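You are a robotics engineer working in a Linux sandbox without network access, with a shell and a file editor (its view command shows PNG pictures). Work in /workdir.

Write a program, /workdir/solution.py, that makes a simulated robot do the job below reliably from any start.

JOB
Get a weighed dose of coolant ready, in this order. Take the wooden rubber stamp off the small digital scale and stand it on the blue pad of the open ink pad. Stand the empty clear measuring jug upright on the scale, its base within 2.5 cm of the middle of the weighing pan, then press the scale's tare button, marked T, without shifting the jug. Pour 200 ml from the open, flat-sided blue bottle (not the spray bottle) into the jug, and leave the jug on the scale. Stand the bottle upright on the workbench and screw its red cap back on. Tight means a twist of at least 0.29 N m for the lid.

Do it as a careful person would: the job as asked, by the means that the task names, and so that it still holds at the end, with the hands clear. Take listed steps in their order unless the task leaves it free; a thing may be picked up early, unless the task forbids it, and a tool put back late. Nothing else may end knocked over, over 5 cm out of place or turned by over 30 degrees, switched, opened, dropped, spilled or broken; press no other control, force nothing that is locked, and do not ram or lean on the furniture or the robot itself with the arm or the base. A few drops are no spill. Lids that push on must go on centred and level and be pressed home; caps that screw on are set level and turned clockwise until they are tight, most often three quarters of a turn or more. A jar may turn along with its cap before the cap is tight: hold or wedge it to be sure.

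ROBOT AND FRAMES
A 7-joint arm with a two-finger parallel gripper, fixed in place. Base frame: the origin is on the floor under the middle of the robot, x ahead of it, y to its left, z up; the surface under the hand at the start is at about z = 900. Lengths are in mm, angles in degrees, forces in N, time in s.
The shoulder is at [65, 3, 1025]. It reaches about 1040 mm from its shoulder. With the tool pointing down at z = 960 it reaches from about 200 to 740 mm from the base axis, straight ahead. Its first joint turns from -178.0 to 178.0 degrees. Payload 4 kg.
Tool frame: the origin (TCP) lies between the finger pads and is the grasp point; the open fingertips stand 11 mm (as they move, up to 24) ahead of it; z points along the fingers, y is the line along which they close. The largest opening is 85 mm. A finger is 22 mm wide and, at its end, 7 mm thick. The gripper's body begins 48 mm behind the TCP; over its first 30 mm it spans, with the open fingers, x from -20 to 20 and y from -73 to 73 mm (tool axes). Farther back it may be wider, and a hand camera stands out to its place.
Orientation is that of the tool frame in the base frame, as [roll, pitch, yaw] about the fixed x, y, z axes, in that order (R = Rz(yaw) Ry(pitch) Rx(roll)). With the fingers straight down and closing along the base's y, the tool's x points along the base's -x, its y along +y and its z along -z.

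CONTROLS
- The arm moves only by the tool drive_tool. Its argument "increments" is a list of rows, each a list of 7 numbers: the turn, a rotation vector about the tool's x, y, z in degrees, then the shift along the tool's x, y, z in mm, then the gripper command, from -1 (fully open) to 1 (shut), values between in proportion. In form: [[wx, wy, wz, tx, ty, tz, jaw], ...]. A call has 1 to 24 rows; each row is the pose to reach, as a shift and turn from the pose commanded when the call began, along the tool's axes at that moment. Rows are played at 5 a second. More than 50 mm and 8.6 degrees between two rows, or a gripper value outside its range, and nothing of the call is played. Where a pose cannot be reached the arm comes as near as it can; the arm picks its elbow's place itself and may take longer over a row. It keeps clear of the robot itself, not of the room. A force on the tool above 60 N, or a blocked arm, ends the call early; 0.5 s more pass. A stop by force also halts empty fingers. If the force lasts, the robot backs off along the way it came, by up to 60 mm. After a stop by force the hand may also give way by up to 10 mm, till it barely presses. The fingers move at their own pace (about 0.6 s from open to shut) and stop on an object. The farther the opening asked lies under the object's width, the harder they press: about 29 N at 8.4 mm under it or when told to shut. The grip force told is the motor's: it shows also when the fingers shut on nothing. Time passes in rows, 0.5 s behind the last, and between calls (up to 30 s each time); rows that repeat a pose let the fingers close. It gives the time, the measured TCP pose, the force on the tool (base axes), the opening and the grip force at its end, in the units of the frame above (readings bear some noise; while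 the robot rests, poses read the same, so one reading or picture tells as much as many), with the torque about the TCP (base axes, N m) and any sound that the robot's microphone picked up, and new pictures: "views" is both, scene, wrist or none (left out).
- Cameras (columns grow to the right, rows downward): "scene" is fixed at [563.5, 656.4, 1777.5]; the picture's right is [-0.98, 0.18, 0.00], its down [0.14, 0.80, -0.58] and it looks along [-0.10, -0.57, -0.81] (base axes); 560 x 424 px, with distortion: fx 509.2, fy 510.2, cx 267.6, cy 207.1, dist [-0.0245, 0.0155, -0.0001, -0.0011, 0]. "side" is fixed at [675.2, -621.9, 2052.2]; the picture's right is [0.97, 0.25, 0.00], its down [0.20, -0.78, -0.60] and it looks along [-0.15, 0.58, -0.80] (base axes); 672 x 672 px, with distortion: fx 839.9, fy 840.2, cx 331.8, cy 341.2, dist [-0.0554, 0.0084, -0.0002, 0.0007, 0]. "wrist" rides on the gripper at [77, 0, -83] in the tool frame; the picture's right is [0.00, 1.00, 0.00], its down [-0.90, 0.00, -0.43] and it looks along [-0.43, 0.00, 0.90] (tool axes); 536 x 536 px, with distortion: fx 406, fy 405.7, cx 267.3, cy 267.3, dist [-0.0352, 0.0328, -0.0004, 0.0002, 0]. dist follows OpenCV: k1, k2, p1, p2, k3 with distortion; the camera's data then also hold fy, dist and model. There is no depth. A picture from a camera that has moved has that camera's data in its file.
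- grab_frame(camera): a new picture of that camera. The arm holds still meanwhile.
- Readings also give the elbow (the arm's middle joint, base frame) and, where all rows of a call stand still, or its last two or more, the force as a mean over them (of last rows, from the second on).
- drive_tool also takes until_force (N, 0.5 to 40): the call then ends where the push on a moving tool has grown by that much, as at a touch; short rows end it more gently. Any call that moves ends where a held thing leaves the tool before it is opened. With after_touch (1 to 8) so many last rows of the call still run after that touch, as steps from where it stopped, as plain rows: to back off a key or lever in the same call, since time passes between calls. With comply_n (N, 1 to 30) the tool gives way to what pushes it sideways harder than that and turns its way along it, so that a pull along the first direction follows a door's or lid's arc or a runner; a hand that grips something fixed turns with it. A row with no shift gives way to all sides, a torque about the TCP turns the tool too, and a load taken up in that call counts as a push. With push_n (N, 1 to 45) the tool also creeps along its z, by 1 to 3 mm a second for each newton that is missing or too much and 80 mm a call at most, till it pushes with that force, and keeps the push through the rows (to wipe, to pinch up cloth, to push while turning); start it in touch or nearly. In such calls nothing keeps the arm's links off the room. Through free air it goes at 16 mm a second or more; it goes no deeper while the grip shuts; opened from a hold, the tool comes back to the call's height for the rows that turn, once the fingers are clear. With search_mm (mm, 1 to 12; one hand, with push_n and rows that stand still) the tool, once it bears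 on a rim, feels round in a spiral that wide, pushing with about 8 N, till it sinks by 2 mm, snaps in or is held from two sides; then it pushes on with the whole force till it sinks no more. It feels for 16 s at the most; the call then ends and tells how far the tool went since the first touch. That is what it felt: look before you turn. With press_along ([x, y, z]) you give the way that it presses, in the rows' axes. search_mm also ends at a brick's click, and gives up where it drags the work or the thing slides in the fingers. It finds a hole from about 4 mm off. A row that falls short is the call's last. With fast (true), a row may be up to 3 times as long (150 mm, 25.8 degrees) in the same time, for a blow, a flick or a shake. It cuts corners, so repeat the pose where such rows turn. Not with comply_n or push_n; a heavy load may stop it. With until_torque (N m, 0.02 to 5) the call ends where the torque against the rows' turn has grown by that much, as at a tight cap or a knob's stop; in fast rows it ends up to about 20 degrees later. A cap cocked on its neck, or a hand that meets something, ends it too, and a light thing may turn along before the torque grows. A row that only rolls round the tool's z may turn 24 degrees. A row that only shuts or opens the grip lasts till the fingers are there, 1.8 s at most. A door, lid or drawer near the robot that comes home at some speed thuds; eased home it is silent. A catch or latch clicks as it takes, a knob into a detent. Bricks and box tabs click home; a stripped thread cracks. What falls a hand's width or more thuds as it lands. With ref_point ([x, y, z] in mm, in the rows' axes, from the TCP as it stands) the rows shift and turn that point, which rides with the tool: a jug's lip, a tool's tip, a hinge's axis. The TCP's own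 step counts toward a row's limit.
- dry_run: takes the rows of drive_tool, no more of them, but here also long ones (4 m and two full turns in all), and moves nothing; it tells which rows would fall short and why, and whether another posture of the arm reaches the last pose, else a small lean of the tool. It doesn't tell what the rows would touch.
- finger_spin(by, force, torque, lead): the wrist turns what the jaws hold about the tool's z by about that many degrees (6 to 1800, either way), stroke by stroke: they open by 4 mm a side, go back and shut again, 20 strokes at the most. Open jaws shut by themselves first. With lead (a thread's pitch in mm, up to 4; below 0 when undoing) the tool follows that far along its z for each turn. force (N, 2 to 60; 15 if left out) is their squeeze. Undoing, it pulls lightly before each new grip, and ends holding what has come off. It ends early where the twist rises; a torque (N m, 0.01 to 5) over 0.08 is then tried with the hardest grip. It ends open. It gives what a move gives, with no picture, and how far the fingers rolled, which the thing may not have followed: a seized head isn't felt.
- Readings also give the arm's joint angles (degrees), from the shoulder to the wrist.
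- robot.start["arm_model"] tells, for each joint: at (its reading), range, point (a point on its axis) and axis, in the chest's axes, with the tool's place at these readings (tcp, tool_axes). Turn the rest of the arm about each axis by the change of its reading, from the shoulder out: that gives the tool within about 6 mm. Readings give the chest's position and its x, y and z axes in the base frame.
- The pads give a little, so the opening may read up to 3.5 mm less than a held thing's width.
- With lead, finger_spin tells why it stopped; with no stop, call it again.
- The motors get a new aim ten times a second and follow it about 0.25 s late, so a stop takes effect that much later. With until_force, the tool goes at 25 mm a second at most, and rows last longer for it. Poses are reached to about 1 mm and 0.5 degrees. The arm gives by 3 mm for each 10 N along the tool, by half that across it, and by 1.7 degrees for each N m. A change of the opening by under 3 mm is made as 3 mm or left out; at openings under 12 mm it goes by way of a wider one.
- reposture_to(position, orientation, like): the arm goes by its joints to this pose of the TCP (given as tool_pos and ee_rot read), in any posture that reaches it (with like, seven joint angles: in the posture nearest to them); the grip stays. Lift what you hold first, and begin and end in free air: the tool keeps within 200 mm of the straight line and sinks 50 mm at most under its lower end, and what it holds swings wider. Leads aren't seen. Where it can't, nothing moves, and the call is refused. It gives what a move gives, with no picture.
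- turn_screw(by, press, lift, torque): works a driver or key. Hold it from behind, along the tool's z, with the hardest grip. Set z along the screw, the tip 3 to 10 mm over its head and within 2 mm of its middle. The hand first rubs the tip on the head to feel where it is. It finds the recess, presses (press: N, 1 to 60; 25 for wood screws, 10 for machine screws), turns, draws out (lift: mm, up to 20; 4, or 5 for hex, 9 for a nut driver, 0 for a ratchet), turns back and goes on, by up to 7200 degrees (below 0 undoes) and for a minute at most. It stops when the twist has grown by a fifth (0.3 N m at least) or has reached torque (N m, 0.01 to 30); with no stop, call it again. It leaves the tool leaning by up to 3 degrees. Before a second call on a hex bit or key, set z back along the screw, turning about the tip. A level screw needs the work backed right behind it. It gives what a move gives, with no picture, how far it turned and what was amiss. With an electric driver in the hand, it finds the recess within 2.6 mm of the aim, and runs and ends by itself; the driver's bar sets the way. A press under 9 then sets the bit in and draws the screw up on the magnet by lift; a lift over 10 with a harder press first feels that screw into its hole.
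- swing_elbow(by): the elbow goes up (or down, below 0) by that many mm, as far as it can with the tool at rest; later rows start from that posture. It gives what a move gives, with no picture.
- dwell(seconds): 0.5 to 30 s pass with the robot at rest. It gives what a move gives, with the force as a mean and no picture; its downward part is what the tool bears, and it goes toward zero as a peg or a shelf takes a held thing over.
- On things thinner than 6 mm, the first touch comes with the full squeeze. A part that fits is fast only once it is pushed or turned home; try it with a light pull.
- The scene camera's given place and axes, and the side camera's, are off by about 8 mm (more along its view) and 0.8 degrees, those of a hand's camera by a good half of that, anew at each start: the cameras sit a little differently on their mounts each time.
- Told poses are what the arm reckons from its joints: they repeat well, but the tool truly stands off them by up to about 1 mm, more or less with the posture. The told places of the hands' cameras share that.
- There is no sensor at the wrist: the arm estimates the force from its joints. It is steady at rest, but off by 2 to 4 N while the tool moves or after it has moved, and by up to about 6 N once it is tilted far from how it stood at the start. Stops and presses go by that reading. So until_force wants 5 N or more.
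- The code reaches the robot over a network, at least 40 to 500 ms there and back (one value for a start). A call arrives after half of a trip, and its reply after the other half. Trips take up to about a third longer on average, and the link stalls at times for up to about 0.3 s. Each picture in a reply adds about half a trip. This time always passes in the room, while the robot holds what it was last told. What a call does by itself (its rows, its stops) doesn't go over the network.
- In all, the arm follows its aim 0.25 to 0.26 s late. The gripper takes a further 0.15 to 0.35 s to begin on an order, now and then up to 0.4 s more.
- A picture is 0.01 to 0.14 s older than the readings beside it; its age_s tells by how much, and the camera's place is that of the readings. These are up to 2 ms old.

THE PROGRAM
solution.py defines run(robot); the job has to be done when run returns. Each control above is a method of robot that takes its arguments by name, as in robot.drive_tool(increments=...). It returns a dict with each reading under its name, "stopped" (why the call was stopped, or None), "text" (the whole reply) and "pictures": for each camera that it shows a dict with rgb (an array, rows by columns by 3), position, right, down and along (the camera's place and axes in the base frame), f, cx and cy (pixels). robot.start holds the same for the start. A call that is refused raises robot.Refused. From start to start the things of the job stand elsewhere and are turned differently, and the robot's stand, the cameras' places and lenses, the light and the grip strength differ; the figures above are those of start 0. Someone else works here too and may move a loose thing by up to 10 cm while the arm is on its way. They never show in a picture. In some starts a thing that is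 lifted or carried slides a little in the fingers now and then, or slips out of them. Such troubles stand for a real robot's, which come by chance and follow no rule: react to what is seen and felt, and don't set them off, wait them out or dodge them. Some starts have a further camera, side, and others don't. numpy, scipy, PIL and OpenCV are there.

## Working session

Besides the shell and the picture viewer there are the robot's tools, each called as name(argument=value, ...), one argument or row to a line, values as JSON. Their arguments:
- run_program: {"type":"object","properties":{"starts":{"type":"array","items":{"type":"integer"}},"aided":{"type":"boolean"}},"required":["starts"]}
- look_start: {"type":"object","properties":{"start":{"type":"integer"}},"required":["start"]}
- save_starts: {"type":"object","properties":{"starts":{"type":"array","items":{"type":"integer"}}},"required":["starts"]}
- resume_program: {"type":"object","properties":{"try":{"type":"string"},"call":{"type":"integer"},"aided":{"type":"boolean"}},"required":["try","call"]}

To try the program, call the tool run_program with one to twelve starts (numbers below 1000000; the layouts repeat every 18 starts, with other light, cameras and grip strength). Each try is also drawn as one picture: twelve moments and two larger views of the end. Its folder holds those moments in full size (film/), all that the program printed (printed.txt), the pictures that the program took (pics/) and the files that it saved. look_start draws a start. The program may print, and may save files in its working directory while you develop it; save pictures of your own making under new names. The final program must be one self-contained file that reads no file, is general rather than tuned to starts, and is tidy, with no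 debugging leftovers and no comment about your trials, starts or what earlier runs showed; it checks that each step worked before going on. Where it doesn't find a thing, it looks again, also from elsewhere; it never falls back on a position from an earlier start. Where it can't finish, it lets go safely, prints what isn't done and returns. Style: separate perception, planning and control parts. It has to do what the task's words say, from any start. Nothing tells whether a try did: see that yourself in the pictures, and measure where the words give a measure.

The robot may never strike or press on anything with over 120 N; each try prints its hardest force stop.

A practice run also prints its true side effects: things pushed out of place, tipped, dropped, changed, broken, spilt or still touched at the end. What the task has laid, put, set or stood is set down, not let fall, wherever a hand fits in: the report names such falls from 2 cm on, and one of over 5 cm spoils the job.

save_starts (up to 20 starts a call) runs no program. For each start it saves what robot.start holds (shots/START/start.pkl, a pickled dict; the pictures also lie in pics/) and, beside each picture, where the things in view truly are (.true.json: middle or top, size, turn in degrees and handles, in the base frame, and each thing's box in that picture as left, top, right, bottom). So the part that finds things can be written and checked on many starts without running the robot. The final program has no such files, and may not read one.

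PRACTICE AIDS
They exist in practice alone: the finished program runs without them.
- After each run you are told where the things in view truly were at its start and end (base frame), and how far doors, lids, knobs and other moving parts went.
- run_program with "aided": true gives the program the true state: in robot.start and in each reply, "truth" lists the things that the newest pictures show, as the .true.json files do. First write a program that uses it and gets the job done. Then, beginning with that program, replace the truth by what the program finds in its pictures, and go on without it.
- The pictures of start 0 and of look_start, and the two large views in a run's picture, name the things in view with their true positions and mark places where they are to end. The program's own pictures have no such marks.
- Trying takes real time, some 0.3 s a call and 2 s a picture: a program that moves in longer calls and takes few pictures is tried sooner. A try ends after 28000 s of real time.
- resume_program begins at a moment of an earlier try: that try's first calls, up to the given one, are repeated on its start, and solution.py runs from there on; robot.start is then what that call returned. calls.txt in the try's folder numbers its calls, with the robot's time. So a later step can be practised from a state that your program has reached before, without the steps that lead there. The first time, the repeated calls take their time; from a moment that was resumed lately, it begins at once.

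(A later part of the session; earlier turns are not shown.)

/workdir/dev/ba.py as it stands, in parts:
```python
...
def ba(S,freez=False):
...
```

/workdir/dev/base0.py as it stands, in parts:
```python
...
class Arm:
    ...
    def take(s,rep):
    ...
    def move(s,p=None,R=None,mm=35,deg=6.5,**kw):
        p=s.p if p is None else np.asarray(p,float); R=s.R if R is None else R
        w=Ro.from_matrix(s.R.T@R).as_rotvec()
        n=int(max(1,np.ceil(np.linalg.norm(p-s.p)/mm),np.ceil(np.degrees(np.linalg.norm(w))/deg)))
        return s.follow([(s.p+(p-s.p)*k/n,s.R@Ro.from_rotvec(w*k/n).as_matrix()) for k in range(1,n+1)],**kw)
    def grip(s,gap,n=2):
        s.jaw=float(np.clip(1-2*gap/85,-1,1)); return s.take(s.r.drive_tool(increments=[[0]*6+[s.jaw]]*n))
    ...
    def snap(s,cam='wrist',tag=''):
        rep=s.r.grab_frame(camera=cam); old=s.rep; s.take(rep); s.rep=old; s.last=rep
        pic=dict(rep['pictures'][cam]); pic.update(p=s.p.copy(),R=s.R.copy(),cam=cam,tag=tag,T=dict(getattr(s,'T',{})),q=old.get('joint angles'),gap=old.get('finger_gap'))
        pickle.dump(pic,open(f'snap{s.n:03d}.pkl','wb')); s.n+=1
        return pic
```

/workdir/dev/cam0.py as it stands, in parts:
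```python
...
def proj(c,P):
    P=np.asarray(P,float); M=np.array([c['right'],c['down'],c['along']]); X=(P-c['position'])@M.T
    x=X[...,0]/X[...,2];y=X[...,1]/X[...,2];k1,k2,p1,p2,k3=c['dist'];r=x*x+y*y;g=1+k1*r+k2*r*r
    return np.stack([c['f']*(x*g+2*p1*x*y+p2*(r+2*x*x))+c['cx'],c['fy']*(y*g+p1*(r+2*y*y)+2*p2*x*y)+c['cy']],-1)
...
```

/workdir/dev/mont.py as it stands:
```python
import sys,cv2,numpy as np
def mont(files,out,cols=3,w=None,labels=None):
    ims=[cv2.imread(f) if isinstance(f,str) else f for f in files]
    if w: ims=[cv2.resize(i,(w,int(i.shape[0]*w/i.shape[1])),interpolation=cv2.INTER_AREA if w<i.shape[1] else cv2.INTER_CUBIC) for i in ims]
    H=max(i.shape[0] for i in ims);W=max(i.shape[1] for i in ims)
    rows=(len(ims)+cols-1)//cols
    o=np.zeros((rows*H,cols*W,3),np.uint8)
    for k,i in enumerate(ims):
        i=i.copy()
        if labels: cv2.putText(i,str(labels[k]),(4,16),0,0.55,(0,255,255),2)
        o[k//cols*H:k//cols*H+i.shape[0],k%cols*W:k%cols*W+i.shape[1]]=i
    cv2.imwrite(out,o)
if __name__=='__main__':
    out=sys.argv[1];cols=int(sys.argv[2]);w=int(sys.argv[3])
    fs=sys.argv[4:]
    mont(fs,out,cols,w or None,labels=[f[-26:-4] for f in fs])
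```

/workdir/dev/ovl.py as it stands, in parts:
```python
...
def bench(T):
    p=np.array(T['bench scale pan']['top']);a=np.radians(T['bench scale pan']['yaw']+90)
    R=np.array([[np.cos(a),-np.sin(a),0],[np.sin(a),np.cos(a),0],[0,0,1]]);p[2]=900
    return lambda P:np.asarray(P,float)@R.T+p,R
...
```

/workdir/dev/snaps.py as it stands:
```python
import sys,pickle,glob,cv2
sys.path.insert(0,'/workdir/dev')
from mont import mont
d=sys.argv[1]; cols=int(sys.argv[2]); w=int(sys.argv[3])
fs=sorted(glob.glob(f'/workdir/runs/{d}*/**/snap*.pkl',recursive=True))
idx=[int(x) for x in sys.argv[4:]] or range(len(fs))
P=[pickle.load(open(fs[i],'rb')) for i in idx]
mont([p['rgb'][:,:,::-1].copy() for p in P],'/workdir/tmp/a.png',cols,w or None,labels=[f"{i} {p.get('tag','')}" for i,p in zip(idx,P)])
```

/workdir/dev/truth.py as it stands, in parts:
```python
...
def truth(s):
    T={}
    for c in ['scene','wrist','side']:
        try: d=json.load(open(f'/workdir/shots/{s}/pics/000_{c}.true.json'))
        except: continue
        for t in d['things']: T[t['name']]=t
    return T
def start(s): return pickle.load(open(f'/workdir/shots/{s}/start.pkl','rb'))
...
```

```bash
cd /workdir; head -16 runs/009*/printed.txt | sed -e "s/'size': \[[^]]*\], //g; s/'name': //g; s/'foot_top_z'://g; s/'centre'://g"; cat runs/009*/calls.txt | tail -34 | tr '\n' ';'; python3 dev/snaps.py 009 6 300 0 1 2 3 4 7
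```

```text
over 94.5 [379.9, 269.7, 1059.7] [-180.0, -12.3, 169.8] F [-2.1, 0.1, 1.6] M [-0.08, -0.3, -0.01] gap 85.2 0.1 q [11.8, 25.2, -34.8, 77.6, 4.0, 88.4, 124.7] None
at 102.0 [380.1, 270.7, 928.8] [179.8, 0.3, 169.9] F [-0.9, -0.4, 1.1] M [0.11, -0.08, 0.01] gap 60.0 0.1 q [17.6, 25.5, -31.6, 101.4, 15.7, 57.1, 114.6] None
grip 103.8 [380.3, 270.3, 928.5] [179.8, 0.3, 169.8] F [-1.1, -0.4, 1.3] M [0.11, -0.11, 0.0] gap 39.6 28.7 q [17.5, 25.5, -31.6, 101.4, 15.7, 57.1, 114.6] None
over 107.6 [432.7, 173.9, 1179.2] [-179.8, -0.4, -174.9] F [-2.1, 3.4, -1.5] M [-0.45, -0.14, -0.07] gap 39.6 28.8 q [1.7, 17.5, -35.5, 64.4, 10.2, 101.5, 151.1] None
{'lid',  [431.0, 175.0, 1141.0], 'yaw': 15.0, 'tilt': 0,  [1130.0, 1152.0]}
touch 110.7 [432.1, 174.0, 1135.9] [179.7, 0.4, -175.0] F [-0.8, 0.0, 0.5] M [0.04, -0.03, -0.08] gap 39.6 28.7 q [-0.4, 16.0, -35.6, 74.2, 9.2, 92.2, 151.3] stopped in row 2: the force on the tool changed by as much as was asked; the commanded pose now lies on the row's line, as far along as the tool got
{'lid',  [432.0, 174.0, 1118.0], 'yaw': 15.0, 'tilt': 0,  [1107.0, 1130.0]} ["stopped in row 2: the force on the tool changed by as much as was asked; the commanded pose now lies on the row's line, as far along as the tool got"]
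turn 113.6 [432.0, 174.0, 1135.0] [179.5, 0.0, 104.8] F [-2.0, 1.7, 13.4] M [-0.43, 0.12, 0.02] gap 39.6 28.5 q [8.9, 14.3, -22.1, 74.8, 5.5, 91.5, 74.7] None
{'lid',  [432.0, 174.0, 1118.0], 'yaw': -65.0, 'tilt': 0,  [1107.0, 1129.0]} {'coolant bottle',  [432.0, 174.0, 1011.0], 'yaw': 97.0, 'tilt': 0,  [900.0, 1123.0]} []
turn 116.5 [431.8, 173.7, 1134.6] [179.7, -0.6, 24.8] F [0.2, -0.7, 14.6] M [-0.04, 0.34, -0.03] gap 39.6 28.7 q [17.4, 13.3, -10.3, 75.3, 2.6, 91.0, -2.5] None
{'lid',  [432.0, 174.0, 1117.0], 'yaw': -145.0, 'tilt': 0,  [1106.0, 1128.0]} {'coolant bottle',  [432.0, 174.0, 1011.0], 'yaw': 97.0, 'tilt': 0,  [900.0, 1123.0]} []
turn 119.3 [431.6, 174.0, 1133.4] [-179.9, -0.3, -54.9] F [-1.1, 0.7, 14.1] M [-0.43, 0.55, 0.01] gap 39.6 29.1 q [25.6, 13.1, 0.6, 75.4, 0.2, 91.3, -79.9] None
{'lid',  [432.0, 174.0, 1116.0], 'yaw': 135.0, 'tilt': 0,  [1105.0, 1127.0]} {'coolant bottle',  [432.0, 174.0, 1011.0], 'yaw': 97.0, 'tilt': 0,  [900.0, 1123.0]} []
turn 122.7 [432.7, 174.2, 1132.8] [-179.8, 0.7, -134.4] F [-1.6, -0.3, 13.0] M [0.16, -0.2, 0.19] gap 39.6 28.8 q [33.3, 12.7, 11.3, 76.1, -2.6, 90.7, -156.7] None
{'lid',  [433.0, 174.0, 1116.0], 'yaw': 56.0, 'tilt': 0,  [1105.0, 1127.0]} {'coolant bottle',  [433.0, 174.0, 1011.0], 'yaw': 32.0, 'tilt': 0,  [900.0, 1123.0]} []
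regrip 133.8 [432.2, 174.0, 1128.6] [179.7, 0.3, -175.2] F [-0.8, 0.0, -1.5] M [0.01, -0.04, 0.01] gap 39.2 28.7 q [-19.6, 28.9, -77.0, 74.9, 28.3, 96.7, 133.0] None
67 92.9 s drive_tool;68 94.5 s drive_tool;69 94.6 s grab_frame;70 96.1 s drive_tool;71 102.0 s drive_tool;72 103.8 s drive_tool;73 103.9 s grab_frame;74 106.2 s drive_tool;75 107.6 s drive_tool;76 107.7 s grab_frame;77 108.6 s drive_tool;78 108.7 s grab_frame;79 110.7 s drive_tool;80 110.8 s grab_frame;81 113.6 s drive_tool;82 113.7 s grab_frame;83 116.5 s drive_tool;84 116.6 s grab_frame;85 119.3 s drive_tool;86 119.5 s grab_frame;87 122.7 s drive_tool;88 122.8 s grab_frame;89 123.8 s drive_tool;90 126.0 s drive_tool;91 131.8 s drive_tool;92 133.8 s drive_tool;93 136.5 s drive_tool;94 136.6 s grab_frame;95 139.3 s drive_tool;96 139.5 s grab_frame;97 142.2 s drive_tool;98 142.4 s grab_frame;99 145.1 s drive_tool;100 145.2 s grab_frame;
```

View /workdir/tmp/a.png

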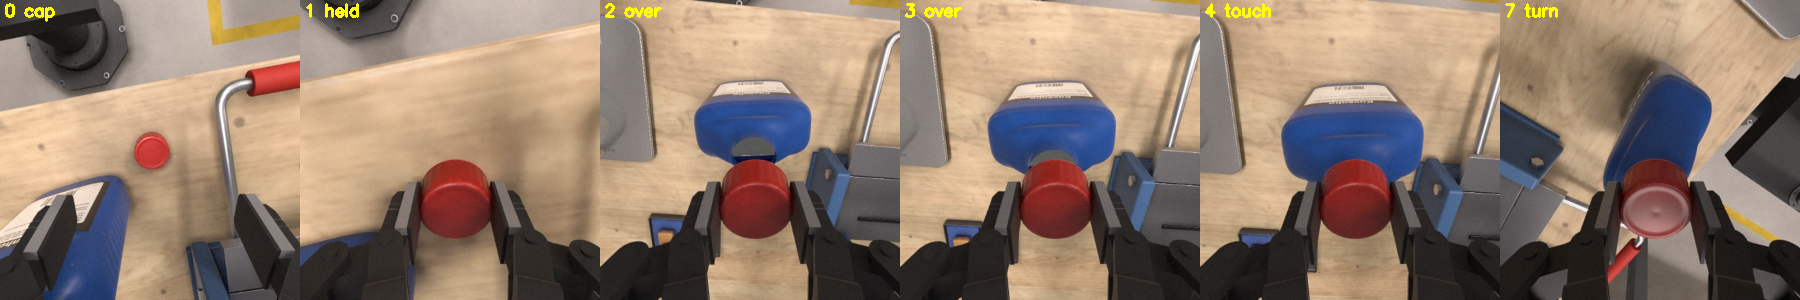

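```bash
cd /workdir; cat > dev/e6.py <<'E'
def extra(a):
    return [l[:60] for l in a.rep['text'].split('\n') if l.split(':')[0] not in('clock','tool_pos','ee_rot','wrist_force','moment','finger_gap','finger_force','joint angles','elbow','chest position','chest axes') and not l.startswith('joints allow')]
def run(robot):
    a=Arm(robot)
    def st(tag):
        r=a.rep;L=a.T['lid'];B=a.T['coolant bottle']
        print(tag,r['tool_pos'],r['ee_rot'],r['wrist_force'],r['moment'],r['finger_gap'],'rel',(L['yaw']-B['yaw'])%360,'bottle',B['yaw'],B['tilt'],L['foot_top_z'][0],extra(a))
    a.take(robot.drive_tool(increments=[[0,0,0,0,0,-4,1]])); a.grip(60,3); a.take(robot.drive_tool(increments=[[0,0,-20*i,0,0,0,a.jaw] for i in range(1,14)])); a.move([433,174,1134]); a.grip(0,4); a.snap(); st('regrip')
    for push in (10,20,28,35,40,45):
        a.take(robot.drive_tool(increments=[[0,0,0,0,0,0,1]]*8,push_n=push,views='wrist')); st(f'push {push}')
        for k in range(3):
            a.take(robot.drive_tool(increments=[[0,0,2*i,0,0,0,1] for i in range(1,6)],push_n=push,views='wrist')); st('   turn')
        a.take(robot.drive_tool(increments=[[0,0,0,0,0,0,1]]*5)); st('   rest')
E
cat dev/base0.py dev/kin0.py dev/e6.py > solution.py
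```

```text
(no output)
```

resume_program(
  try="009_start0",
  call=87,
  aided=true,
)

```text
start 0: the program ran to its end; ended at 187 s after 36 calls; force stops 0; side effects: oil is still touched; oil/cap is still touched; picture: runs/010_start0/film.png
truly, at the start (base frame, mm): rubber stamp middle [464.0, -70.0, 957.0], turned 0.0 degrees; ink top [736.0, 27.0, 914.0], turned 1.0 degrees; measuring jug middle [752.0, 316.0, 972.0], turned 0.0 degrees; bench scale pan top [464.0, -70.0, 918.0], turned -90.0 degrees; bench scale tare button middle [360.0, -125.0, 919.0], slid to -0.0 (shut 0.0, open 2.0); coolant bottle middle [432.0, 174.0, 1011.0], turned 97.0 degrees; workbench top top [646.0, -20.0, 900.0], turned -90.0 degrees; bench scale middle [446.0, -70.0, 909.0], turned -90.0 degrees; lid middle [380.0, 270.0, 911.0], turned 0.0 degrees
truly, at the end (base frame, mm): rubber stamp middle [737.0, 27.0, 953.0], turned 1.0 degrees; ink top [736.0, 27.0, 914.0], turned 0.0 degrees; measuring jug middle [490.0, -71.0, 990.0], turned -5.0 degrees; bench scale pan top [464.0, -70.0, 918.0], turned -90.0 degrees; bench scale tare button middle [360.0, -125.0, 919.0], slid to -0.0 (shut 0.0, open 2.0); coolant bottle middle [436.0, 171.0, 1011.0], turned -98.0 degrees; workbench top top [646.0, -20.0, 900.0], turned -90.0 degrees; lid middle [436.0, 171.0, 1116.0], turned -83.0 degrees; folder bending handle middle [427.0, 420.0, 962.0], turned to -0.0 degrees (shut 0.0, open 100.0); bench scale middle [446.0, -70.0, 909.0], turned -90.0 degrees; folder clamp middle [637.0, 420.0, 1064.0], turned to 80.0 degrees (shut 0.0, open 80.0); ink pad middle [736.0, 63.0, 908.0], turned 0.0 degrees
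truly, parts that move: bench scale tare button slides from 0 (shut) to 2 (open) mm: -0 at the start, -0 to -0 on the way, -0 at the end; folder clamp turns from 0 (shut) to 80 (open) degrees: 80 at the start, 80 to 80 on the way, 80 at the end; folder bending handle turns from 0 (shut) to 100 (open) degrees: -0 at the start, -0 to -0 on the way, -0 at the end; press lever turns from 0 (shut) to 80 (open) degrees: -0 at the start, -0 to -0 on the way, -0 at the end
, -0.04, 0.52] 39.6 rel 16.0 bottle -40.0 0 1105.0 []
   turn [432.3, 176.3, 1133.5] [179.5, -1.4, 35.8] [-1.7, -0.5, 28.7] [-0.15, -0.13, 0.46] 39.2 rel 16.0 bottle -50.0 0 1104.0 []
   rest [432.3, 176.3, 1133.5] [179.6, -1.4, 35.6] [-1.8, -0.4, 28.6] [-0.14, -0.08, 0.37] 39.2 rel 16.0 bottle -50.0 0 1104.0 ['mean force: [-1.68, -0.38, 28.53]']
push 35 [432.2, 176.2, 1133.3] [179.6, -1.7, 35.5] [-2.2, -0.8, 35.9] [-0.09, -0.12, 0.3] 39.2 rel 16.0 bottle -50.0 0 1104.0 ['mean force: [-1.99, -0.75, 34.36]']
   turn [432.2, 176.4, 1126.1] [-180.0, -1.5, 25.3] [-1.9, 1.2, 29.1] [-0.12, -0.04, 0.16] 39.6 rel 15.0 bottle -50.0 0 1105.0 []
   turn [432.8, 177.0, 1123.4] [-179.7, -1.7, 15.8] [-0.9, 3.5, 33.2] [-0.28, -0.15, 0.41] 39.2 rel 15.0 bottle -56.0 0 1104.0 []
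   turn [433.7, 177.2, 1120.3] [-179.6, -1.9, 5.6] [0.1, 0.7, 33.2] [0.01, -0.06, 0.41] 38.8 rel 15.0 bottle -59.0 0 1104.0 []
   rest [433.6, 177.1, 1120.2] [-179.6, -1.8, 5.4] [-0.1, 1.1, 32.8] [-0.04, -0.02, 0.32] 38.8 rel 15.0 bottle -59.0 0 1104.0 ['mean force: [-0.06, 1.09, 32.91]']
push 40 [433.6, 176.9, 1117.4] [-179.5, -1.9, 4.9] [-0.1, 1.1, 37.9] [-0.03, -0.04, 0.08] 38.8 rel 15.0 bottle -59.0 0 1104.0 ['mean force: [-0.37, 1.03, 37.81]']
   turn [432.8, 177.3, 1113.5] [-179.3, -1.9, -4.4] [-1.2, 0.4, 38.1] [-0.07, 0.27, 0.17] 40.0 rel 15.0 bottle -60.0 0 1105.0 []
   turn [433.0, 178.0, 1113.1] [-179.3, -2.1, -14.4] [-2.1, 1.7, 38.9] [-0.06, -0.15, 0.36] 39.6 rel 15.0 bottle -63.0 0 1105.0 []
   turn [435.0, 177.1, 1113.2] [-179.1, -1.9, -24.4] [0.0, 4.5, 40.4] [-0.75, -0.29, 0.36] 39.2 rel 15.0 bottle -70.0 0 1105.0 []
   rest [435.0, 177.0, 1113.2] [-179.1, -1.9, -24.6] [0.0, 4.5, 40.3] [-0.74, -0.27, 0.29] 39.2 rel 15.0 bottle -70.0 0 1105.0 ['mean force: [-0.03, 4.51, 40.25]']
push 45 [435.2, 177.1, 1113.2] [-179.1, -2.0, -24.7] [0.0, 3.7, 44.2] [-0.79, -0.21, 0.21] 39.2 rel 15.0 bottle -70.0 0 1105.0 ['mean force: [-0.01, 3.49, 44.5]']
   turn [435.3, 175.3, 1113.1] [-179.1, -1.8, -33.9] [0.8, 0.8, 45.1] [-0.85, -0.1, 0.52] 39.6 rel 15.0 bottle -78.0 0 1104.0 []
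   turn [434.4, 173.8, 1112.9] [-179.1, -1.7, -44.0] [-0.4, -0.2, 44.4] [-1.06, 0.21, 0.46] 39.6 rel 15.0 bottle -88.0 0 1104.0 []
   turn [433.5, 173.7, 1112.6] [-179.2, -1.2, -54.1] [-2.4, -3.0, 45.1] [-0.51, 0.11, 0.68] 39.6 rel 15.0 bottle -98.0 0 1105.0 []
   rest [433.5, 173.7, 1112.6] [-179.1, -1.2, -54.3] [-2.5, -2.3, 45.4] [-0.63, 0.24, 0.59] 39.6 rel 15.0 bottle -98.0 0 1104.0 ['mean force: [-2.49, -2.43, 45.39]']
```

```bash
cd /workdir; head -12 runs/010*/printed.txt
```

```text
regrip [432.9, 173.8, 1134.2] [179.7, 0.0, 125.0] [0.8, 1.1, -2.5] [-0.1, 0.27, -0.01] 39.2 rel 24.0 bottle 31.0 0 1105.0 ['mean force: [0.85, 1.12, -2.56]']
push 10 [432.8, 174.0, 1134.1] [179.6, 0.1, 125.0] [0.5, -0.9, 10.6] [-0.23, 0.44, -0.01] 39.2 rel 24.0 bottle 31.0 0 1105.0 ['mean force: [0.94, -0.3, 9.92]']
   turn [432.0, 174.9, 1134.0] [179.6, 0.1, 115.4] [-0.1, -0.1, 10.5] [-0.16, 0.43, 0.26] 39.2 rel 24.0 bottle 22.0 0 1105.0 []
   turn [432.4, 174.1, 1134.1] [179.6, 0.1, 105.5] [-2.0, 0.0, 11.3] [-0.15, 0.0, 0.2] 39.2 rel 24.0 bottle 12.0 0 1105.0 []
   turn [432.3, 174.6, 1134.1] [179.6, 0.0, 95.6] [-2.3, -0.7, 10.1] [0.06, 0.0, 0.26] 39.2 rel 24.0 bottle 2.0 0 1105.0 []
   rest [432.3, 174.6, 1134.1] [179.6, 0.0, 95.5] [-2.2, -0.7, 10.1] [0.06, 0.0, 0.24] 39.2 rel 24.0 bottle 2.0 0 1105.0 ['mean force: [-2.28, -0.7, 10.1]']
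push 20 [432.3, 174.5, 1134.1] [179.6, 0.0, 95.6] [-1.1, -2.0, 18.1] [0.0, 0.12, 0.31] 39.2 rel 24.0 bottle 2.0 0 1105.0 ['mean force: [-1.26, -1.45, 19.23]']
   turn [431.8, 175.0, 1134.0] [179.5, -0.3, 85.6] [-2.5, -0.8, 20.5] [-0.1, 0.29, 0.31] 39.2 rel 22.0 bottle -6.0 0 1105.0 []
   turn [432.3, 174.5, 1134.0] [179.6, -0.4, 75.7] [0.7, 1.3, 19.0] [-0.31, 0.28, 0.31] 39.2 rel 21.0 bottle -15.0 0 1105.0 []
   turn [432.0, 175.3, 1134.0] [179.6, -0.5, 65.6] [0.2, -0.1, 21.2] [-0.02, 0.17, 0.36] 39.2 rel 20.0 bottle -25.0 0 1105.0 []
   rest [432.0, 175.3, 1134.0] [179.5, -0.5, 65.5] [0.2, -0.1, 21.1] [-0.02, 0.18, 0.32] 39.2 rel 20.0 bottle -25.0 0 1105.0 ['mean force: [0.15, -0.09, 21.21]']
push 28 [432.1, 175.3, 1133.9] [179.5, -0.4, 65.5] [-1.2, -0.8, 28.6] [-0.01, 0.56, 0.32] 39.2 rel 20.0 bottle -25.0 0 1105.0 ['mean force: [-0.39, -0.79, 27.19]']
```

```bash
cd /workdir
python3 - <<'E' 2>&1 | grep -v Warn
import sys; sys.path.insert(0,'/workdir/dev')
from ovl import *
np.set_printoptions(precision=2,suppress=True,linewidth=200)
D={}
for s in range(18):
  T=truth(s);f,_=bench(T)
  for cam,c in start(s)['pictures'].items():
    L=np.log(cv2.GaussianBlur(c['rgb'].astype(np.float32),(0,0),.8)+6)
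    F=np.dstack([L[...,0]-L[...,2],L[...,1]-(L[...,0]+L[...,2])/2,L[...,1]])
    def smp(P):
        u=np.round(proj(c,np.atleast_2d(P))).astype(int);k=(u[:,0]>0)&(u[:,1]>0)&(u[:,0]<F.shape[1])&(u[:,1]<(340 if cam=='wrist' else F.shape[0]))
        return np.median(F[u[k,1],u[k,0]],0) if k.mean()>.3 else None
    w=smp(f([(x,y,0) for x in range(-130,500,20) for y in range(100,340,20)]))
    if w is None: continue
    D.setdefault('wood '+cam,[]).append(w)
    j=np.array(T['measuring jug']['centre'])
    for n,P in dict(scale=f([(x,y,18) for x in(-70,0,70) for y in(-60,60)]),disp=f([(-113,y,18) for y in range(-20,30,4)]),ball=f([0,0,79]),ink=T['ink']['top'],bottle=np.array(T['coolant bottle']['centre'])+[0,0,50],cap=f([-84,340,14]),handle=f([-138,490,45]),cheek=f([(x,365,80) for x in range(60,180,20)]),jug=j+[(x,y,-20) for x in(-20,0) for y in(-10,10)],plate=f([(-38+x,-290+y,3) for x in(-50,50) for y in (-80,80)]),sponge=f([282,-150,30]),cork=f([161,-310,28])).items():
        v=smp(P)
        if v is not None: D.setdefault(n,[]).append(v-w)
for n,v in D.items(): print(f'{n:12s}',len(v),*[np.percentile(np.array(v)[:,k],[0,10,50,90,100]) for k in range(3)])
E
```

```text
wood scene   18 [0.18 0.2  0.33 0.37 0.41] [0.02 0.03 0.05 0.06 0.07] [4.74 4.83 4.95 5.1  5.17]
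scale        44 [-0.48 -0.32 -0.3  -0.27 -0.09] [-0.07 -0.05 -0.04 -0.04 -0.02] [-0.37 -0.27 -0.13  0.05  0.48]
disp         45 [-1.26 -0.33 -0.31 -0.26  0.03] [-0.07 -0.04  0.01  0.04  0.05] [-0.78 -0.22  0.04  0.18  0.81]
ball         42 [-0.3  -0.19  0.32  0.4   0.45] [-0.05 -0.03  0.01  0.03  0.04] [-0.68 -0.4  -0.19  0.02  0.31]
ink          36 [-1.34 -1.28 -1.16 -1.   -0.79] [-0.14 -0.14 -0.13 -0.1  -0.09] [-0.71 -0.64 -0.56 -0.47 -0.29]
bottle       40 [-1.59 -1.47 -1.38 -1.19 -0.89] [-0.14 -0.11 -0.08 -0.06 -0.04] [-1.19 -1.1  -0.74 -0.45 -0.29]
cap          45 [-1.46 -1.21  0.73  1.02  1.09] [-0.68 -0.65 -0.5  -0.08  0.  ] [-1.94 -1.18 -0.84 -0.44  0.07]
handle       34 [-0.32 -0.09  0.8   0.96  1.09] [-0.59 -0.54 -0.5  -0.05 -0.  ] [-1.77 -1.41 -0.87 -0.37 -0.14]
cheek        42 [-1.16 -0.9  -0.7  -0.43 -0.08] [-0.1  -0.06 -0.05 -0.04 -0.  ] [-1.11 -0.91 -0.63 -0.28 -0.11]
jug          36 [-0.21 -0.13 -0.07 -0.04 -0.02] [-0.03 -0.01 -0.    0.01  0.02] [-0.3  -0.26 -0.15 -0.05 -0.  ]
plate        27 [-0.41 -0.4  -0.39 -0.35 -0.17] [-0.06 -0.05 -0.05 -0.04 -0.02] [-0.54 -0.47 -0.41  0.5   0.61]
sponge       30 [-0.49 -0.47 -0.44 -0.38 -0.04] [0.05 0.27 0.35 0.45 0.47] [-0.56 -0.54 -0.45 -0.31 -0.14]
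cork         21 [0.25 0.27 0.31 0.41 0.45] [-0.    0.01  0.02  0.03  0.04] [-0.45 -0.25 -0.1  -0.02 -0.02]
wood wrist   11 [0.19 0.21 0.31 0.36 0.37] [0.02 0.04 0.04 0.05 0.06] [4.75 4.77 4.97 5.11 5.15]
wood side    18 [0.16 0.2  0.3  0.35 0.39] [0.03 0.04 0.05 0.07 0.07] [4.74 4.81 4.9  5.03 5.06]
```

```bash
cd /workdir && ls -la . dev runs tmp
```

```text
.:
total 44
drwxr-xr-x  8 agent agent 4096 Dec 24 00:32 .
drwxr-xr-x 22 root  root  4096 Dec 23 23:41 ..
drwxr-xr-x  2 agent agent 4096 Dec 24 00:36 dev
drwxr-xr-x  2 agent agent 4096 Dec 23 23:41 pics
drwxr-xr-x 11 agent agent 4096 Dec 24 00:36 runs
drwxr-xr-x 20 agent agent 4096 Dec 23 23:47 shots
-rw-r--r--  1 agent agent 6051 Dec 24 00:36 solution.py
drwxr-xr-x  3 agent agent 4096 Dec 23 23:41 start0
drwxr-xr-x  2 agent agent 4096 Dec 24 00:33 tmp

dev:
total 72
drwxr-xr-x 2 agent agent 4096 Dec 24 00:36 .
drwxr-xr-x 8 agent agent 4096 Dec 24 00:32 ..
-rw-r--r-- 1 agent agent 2559 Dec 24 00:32 ba.py
-rw-r--r-- 1 agent agent 2872 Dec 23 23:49 base0.py
-rw-r--r-- 1 agent agent 1836 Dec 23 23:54 cam0.py
-rw-r--r-- 1 agent agent  561 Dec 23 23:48 crop.py
-rw-r--r-- 1 agent agent  713 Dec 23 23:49 e1.py
-rw-r--r-- 1 agent agent 1060 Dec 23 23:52 e2.py
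-rw-r--r-- 1 agent agent 2250 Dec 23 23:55 e3.py
-rw-r--r-- 1 agent agent 1274 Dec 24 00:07 e4.py
-rw-r--r-- 1 agent agent 1568 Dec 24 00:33 e5.py
-rw-r--r-- 1 agent agent 1149 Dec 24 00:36 e6.py
-rw-r--r-- 1 agent agent 2030 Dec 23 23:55 kin0.py
-rw-r--r-- 1 agent agent  817 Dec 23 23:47 mont.py
-rw-r--r-- 1 agent agent 1492 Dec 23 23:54 ovl.py
-rw-r--r-- 1 agent agent  449 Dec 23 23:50 snaps.py
-rw-r--r-- 1 agent agent  710 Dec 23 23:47 summ.py
-rw-r--r-- 1 agent agent 1373 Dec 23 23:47 truth.py

runs:
total 44
drwxr-xr-x 11 agent agent 4096 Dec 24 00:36 .
drwxr-xr-x  8 agent agent 4096 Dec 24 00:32 ..
drwxr-xr-x  4 agent agent 4096 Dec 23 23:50 002_start0
drwxr-xr-x  4 agent agent 4096 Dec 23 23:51 003_start0
drwxr-xr-x  4 agent agent 4096 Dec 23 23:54 004_start0
drwxr-xr-x  4 agent agent 4096 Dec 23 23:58 005_start0
drwxr-xr-x  3 agent agent 4096 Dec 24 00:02 006_start0
drwxr-xr-x  4 agent agent 4096 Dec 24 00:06 007_start0
drwxr-xr-x  4 agent agent 4096 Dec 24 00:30 008_start0
drwxr-xr-x  4 agent agent 4096 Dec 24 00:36 009_start0
drwxr-xr-x  4 agent agent 4096 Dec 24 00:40 010_start0

tmp:
total 1048
drwxr-xr-x 2 agent agent   4096 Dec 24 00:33 .
drwxr-xr-x 8 agent agent   4096 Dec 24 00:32 ..
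-rw-r--r-- 1 agent agent 800970 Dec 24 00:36 a.png
-rw-r--r-- 1 agent agent 246955 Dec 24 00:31 b.png
-rw-r--r-- 1 agent agent    184 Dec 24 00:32 cal0.npy
-rw-r--r-- 1 agent agent   6014 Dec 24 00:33 k.py
```

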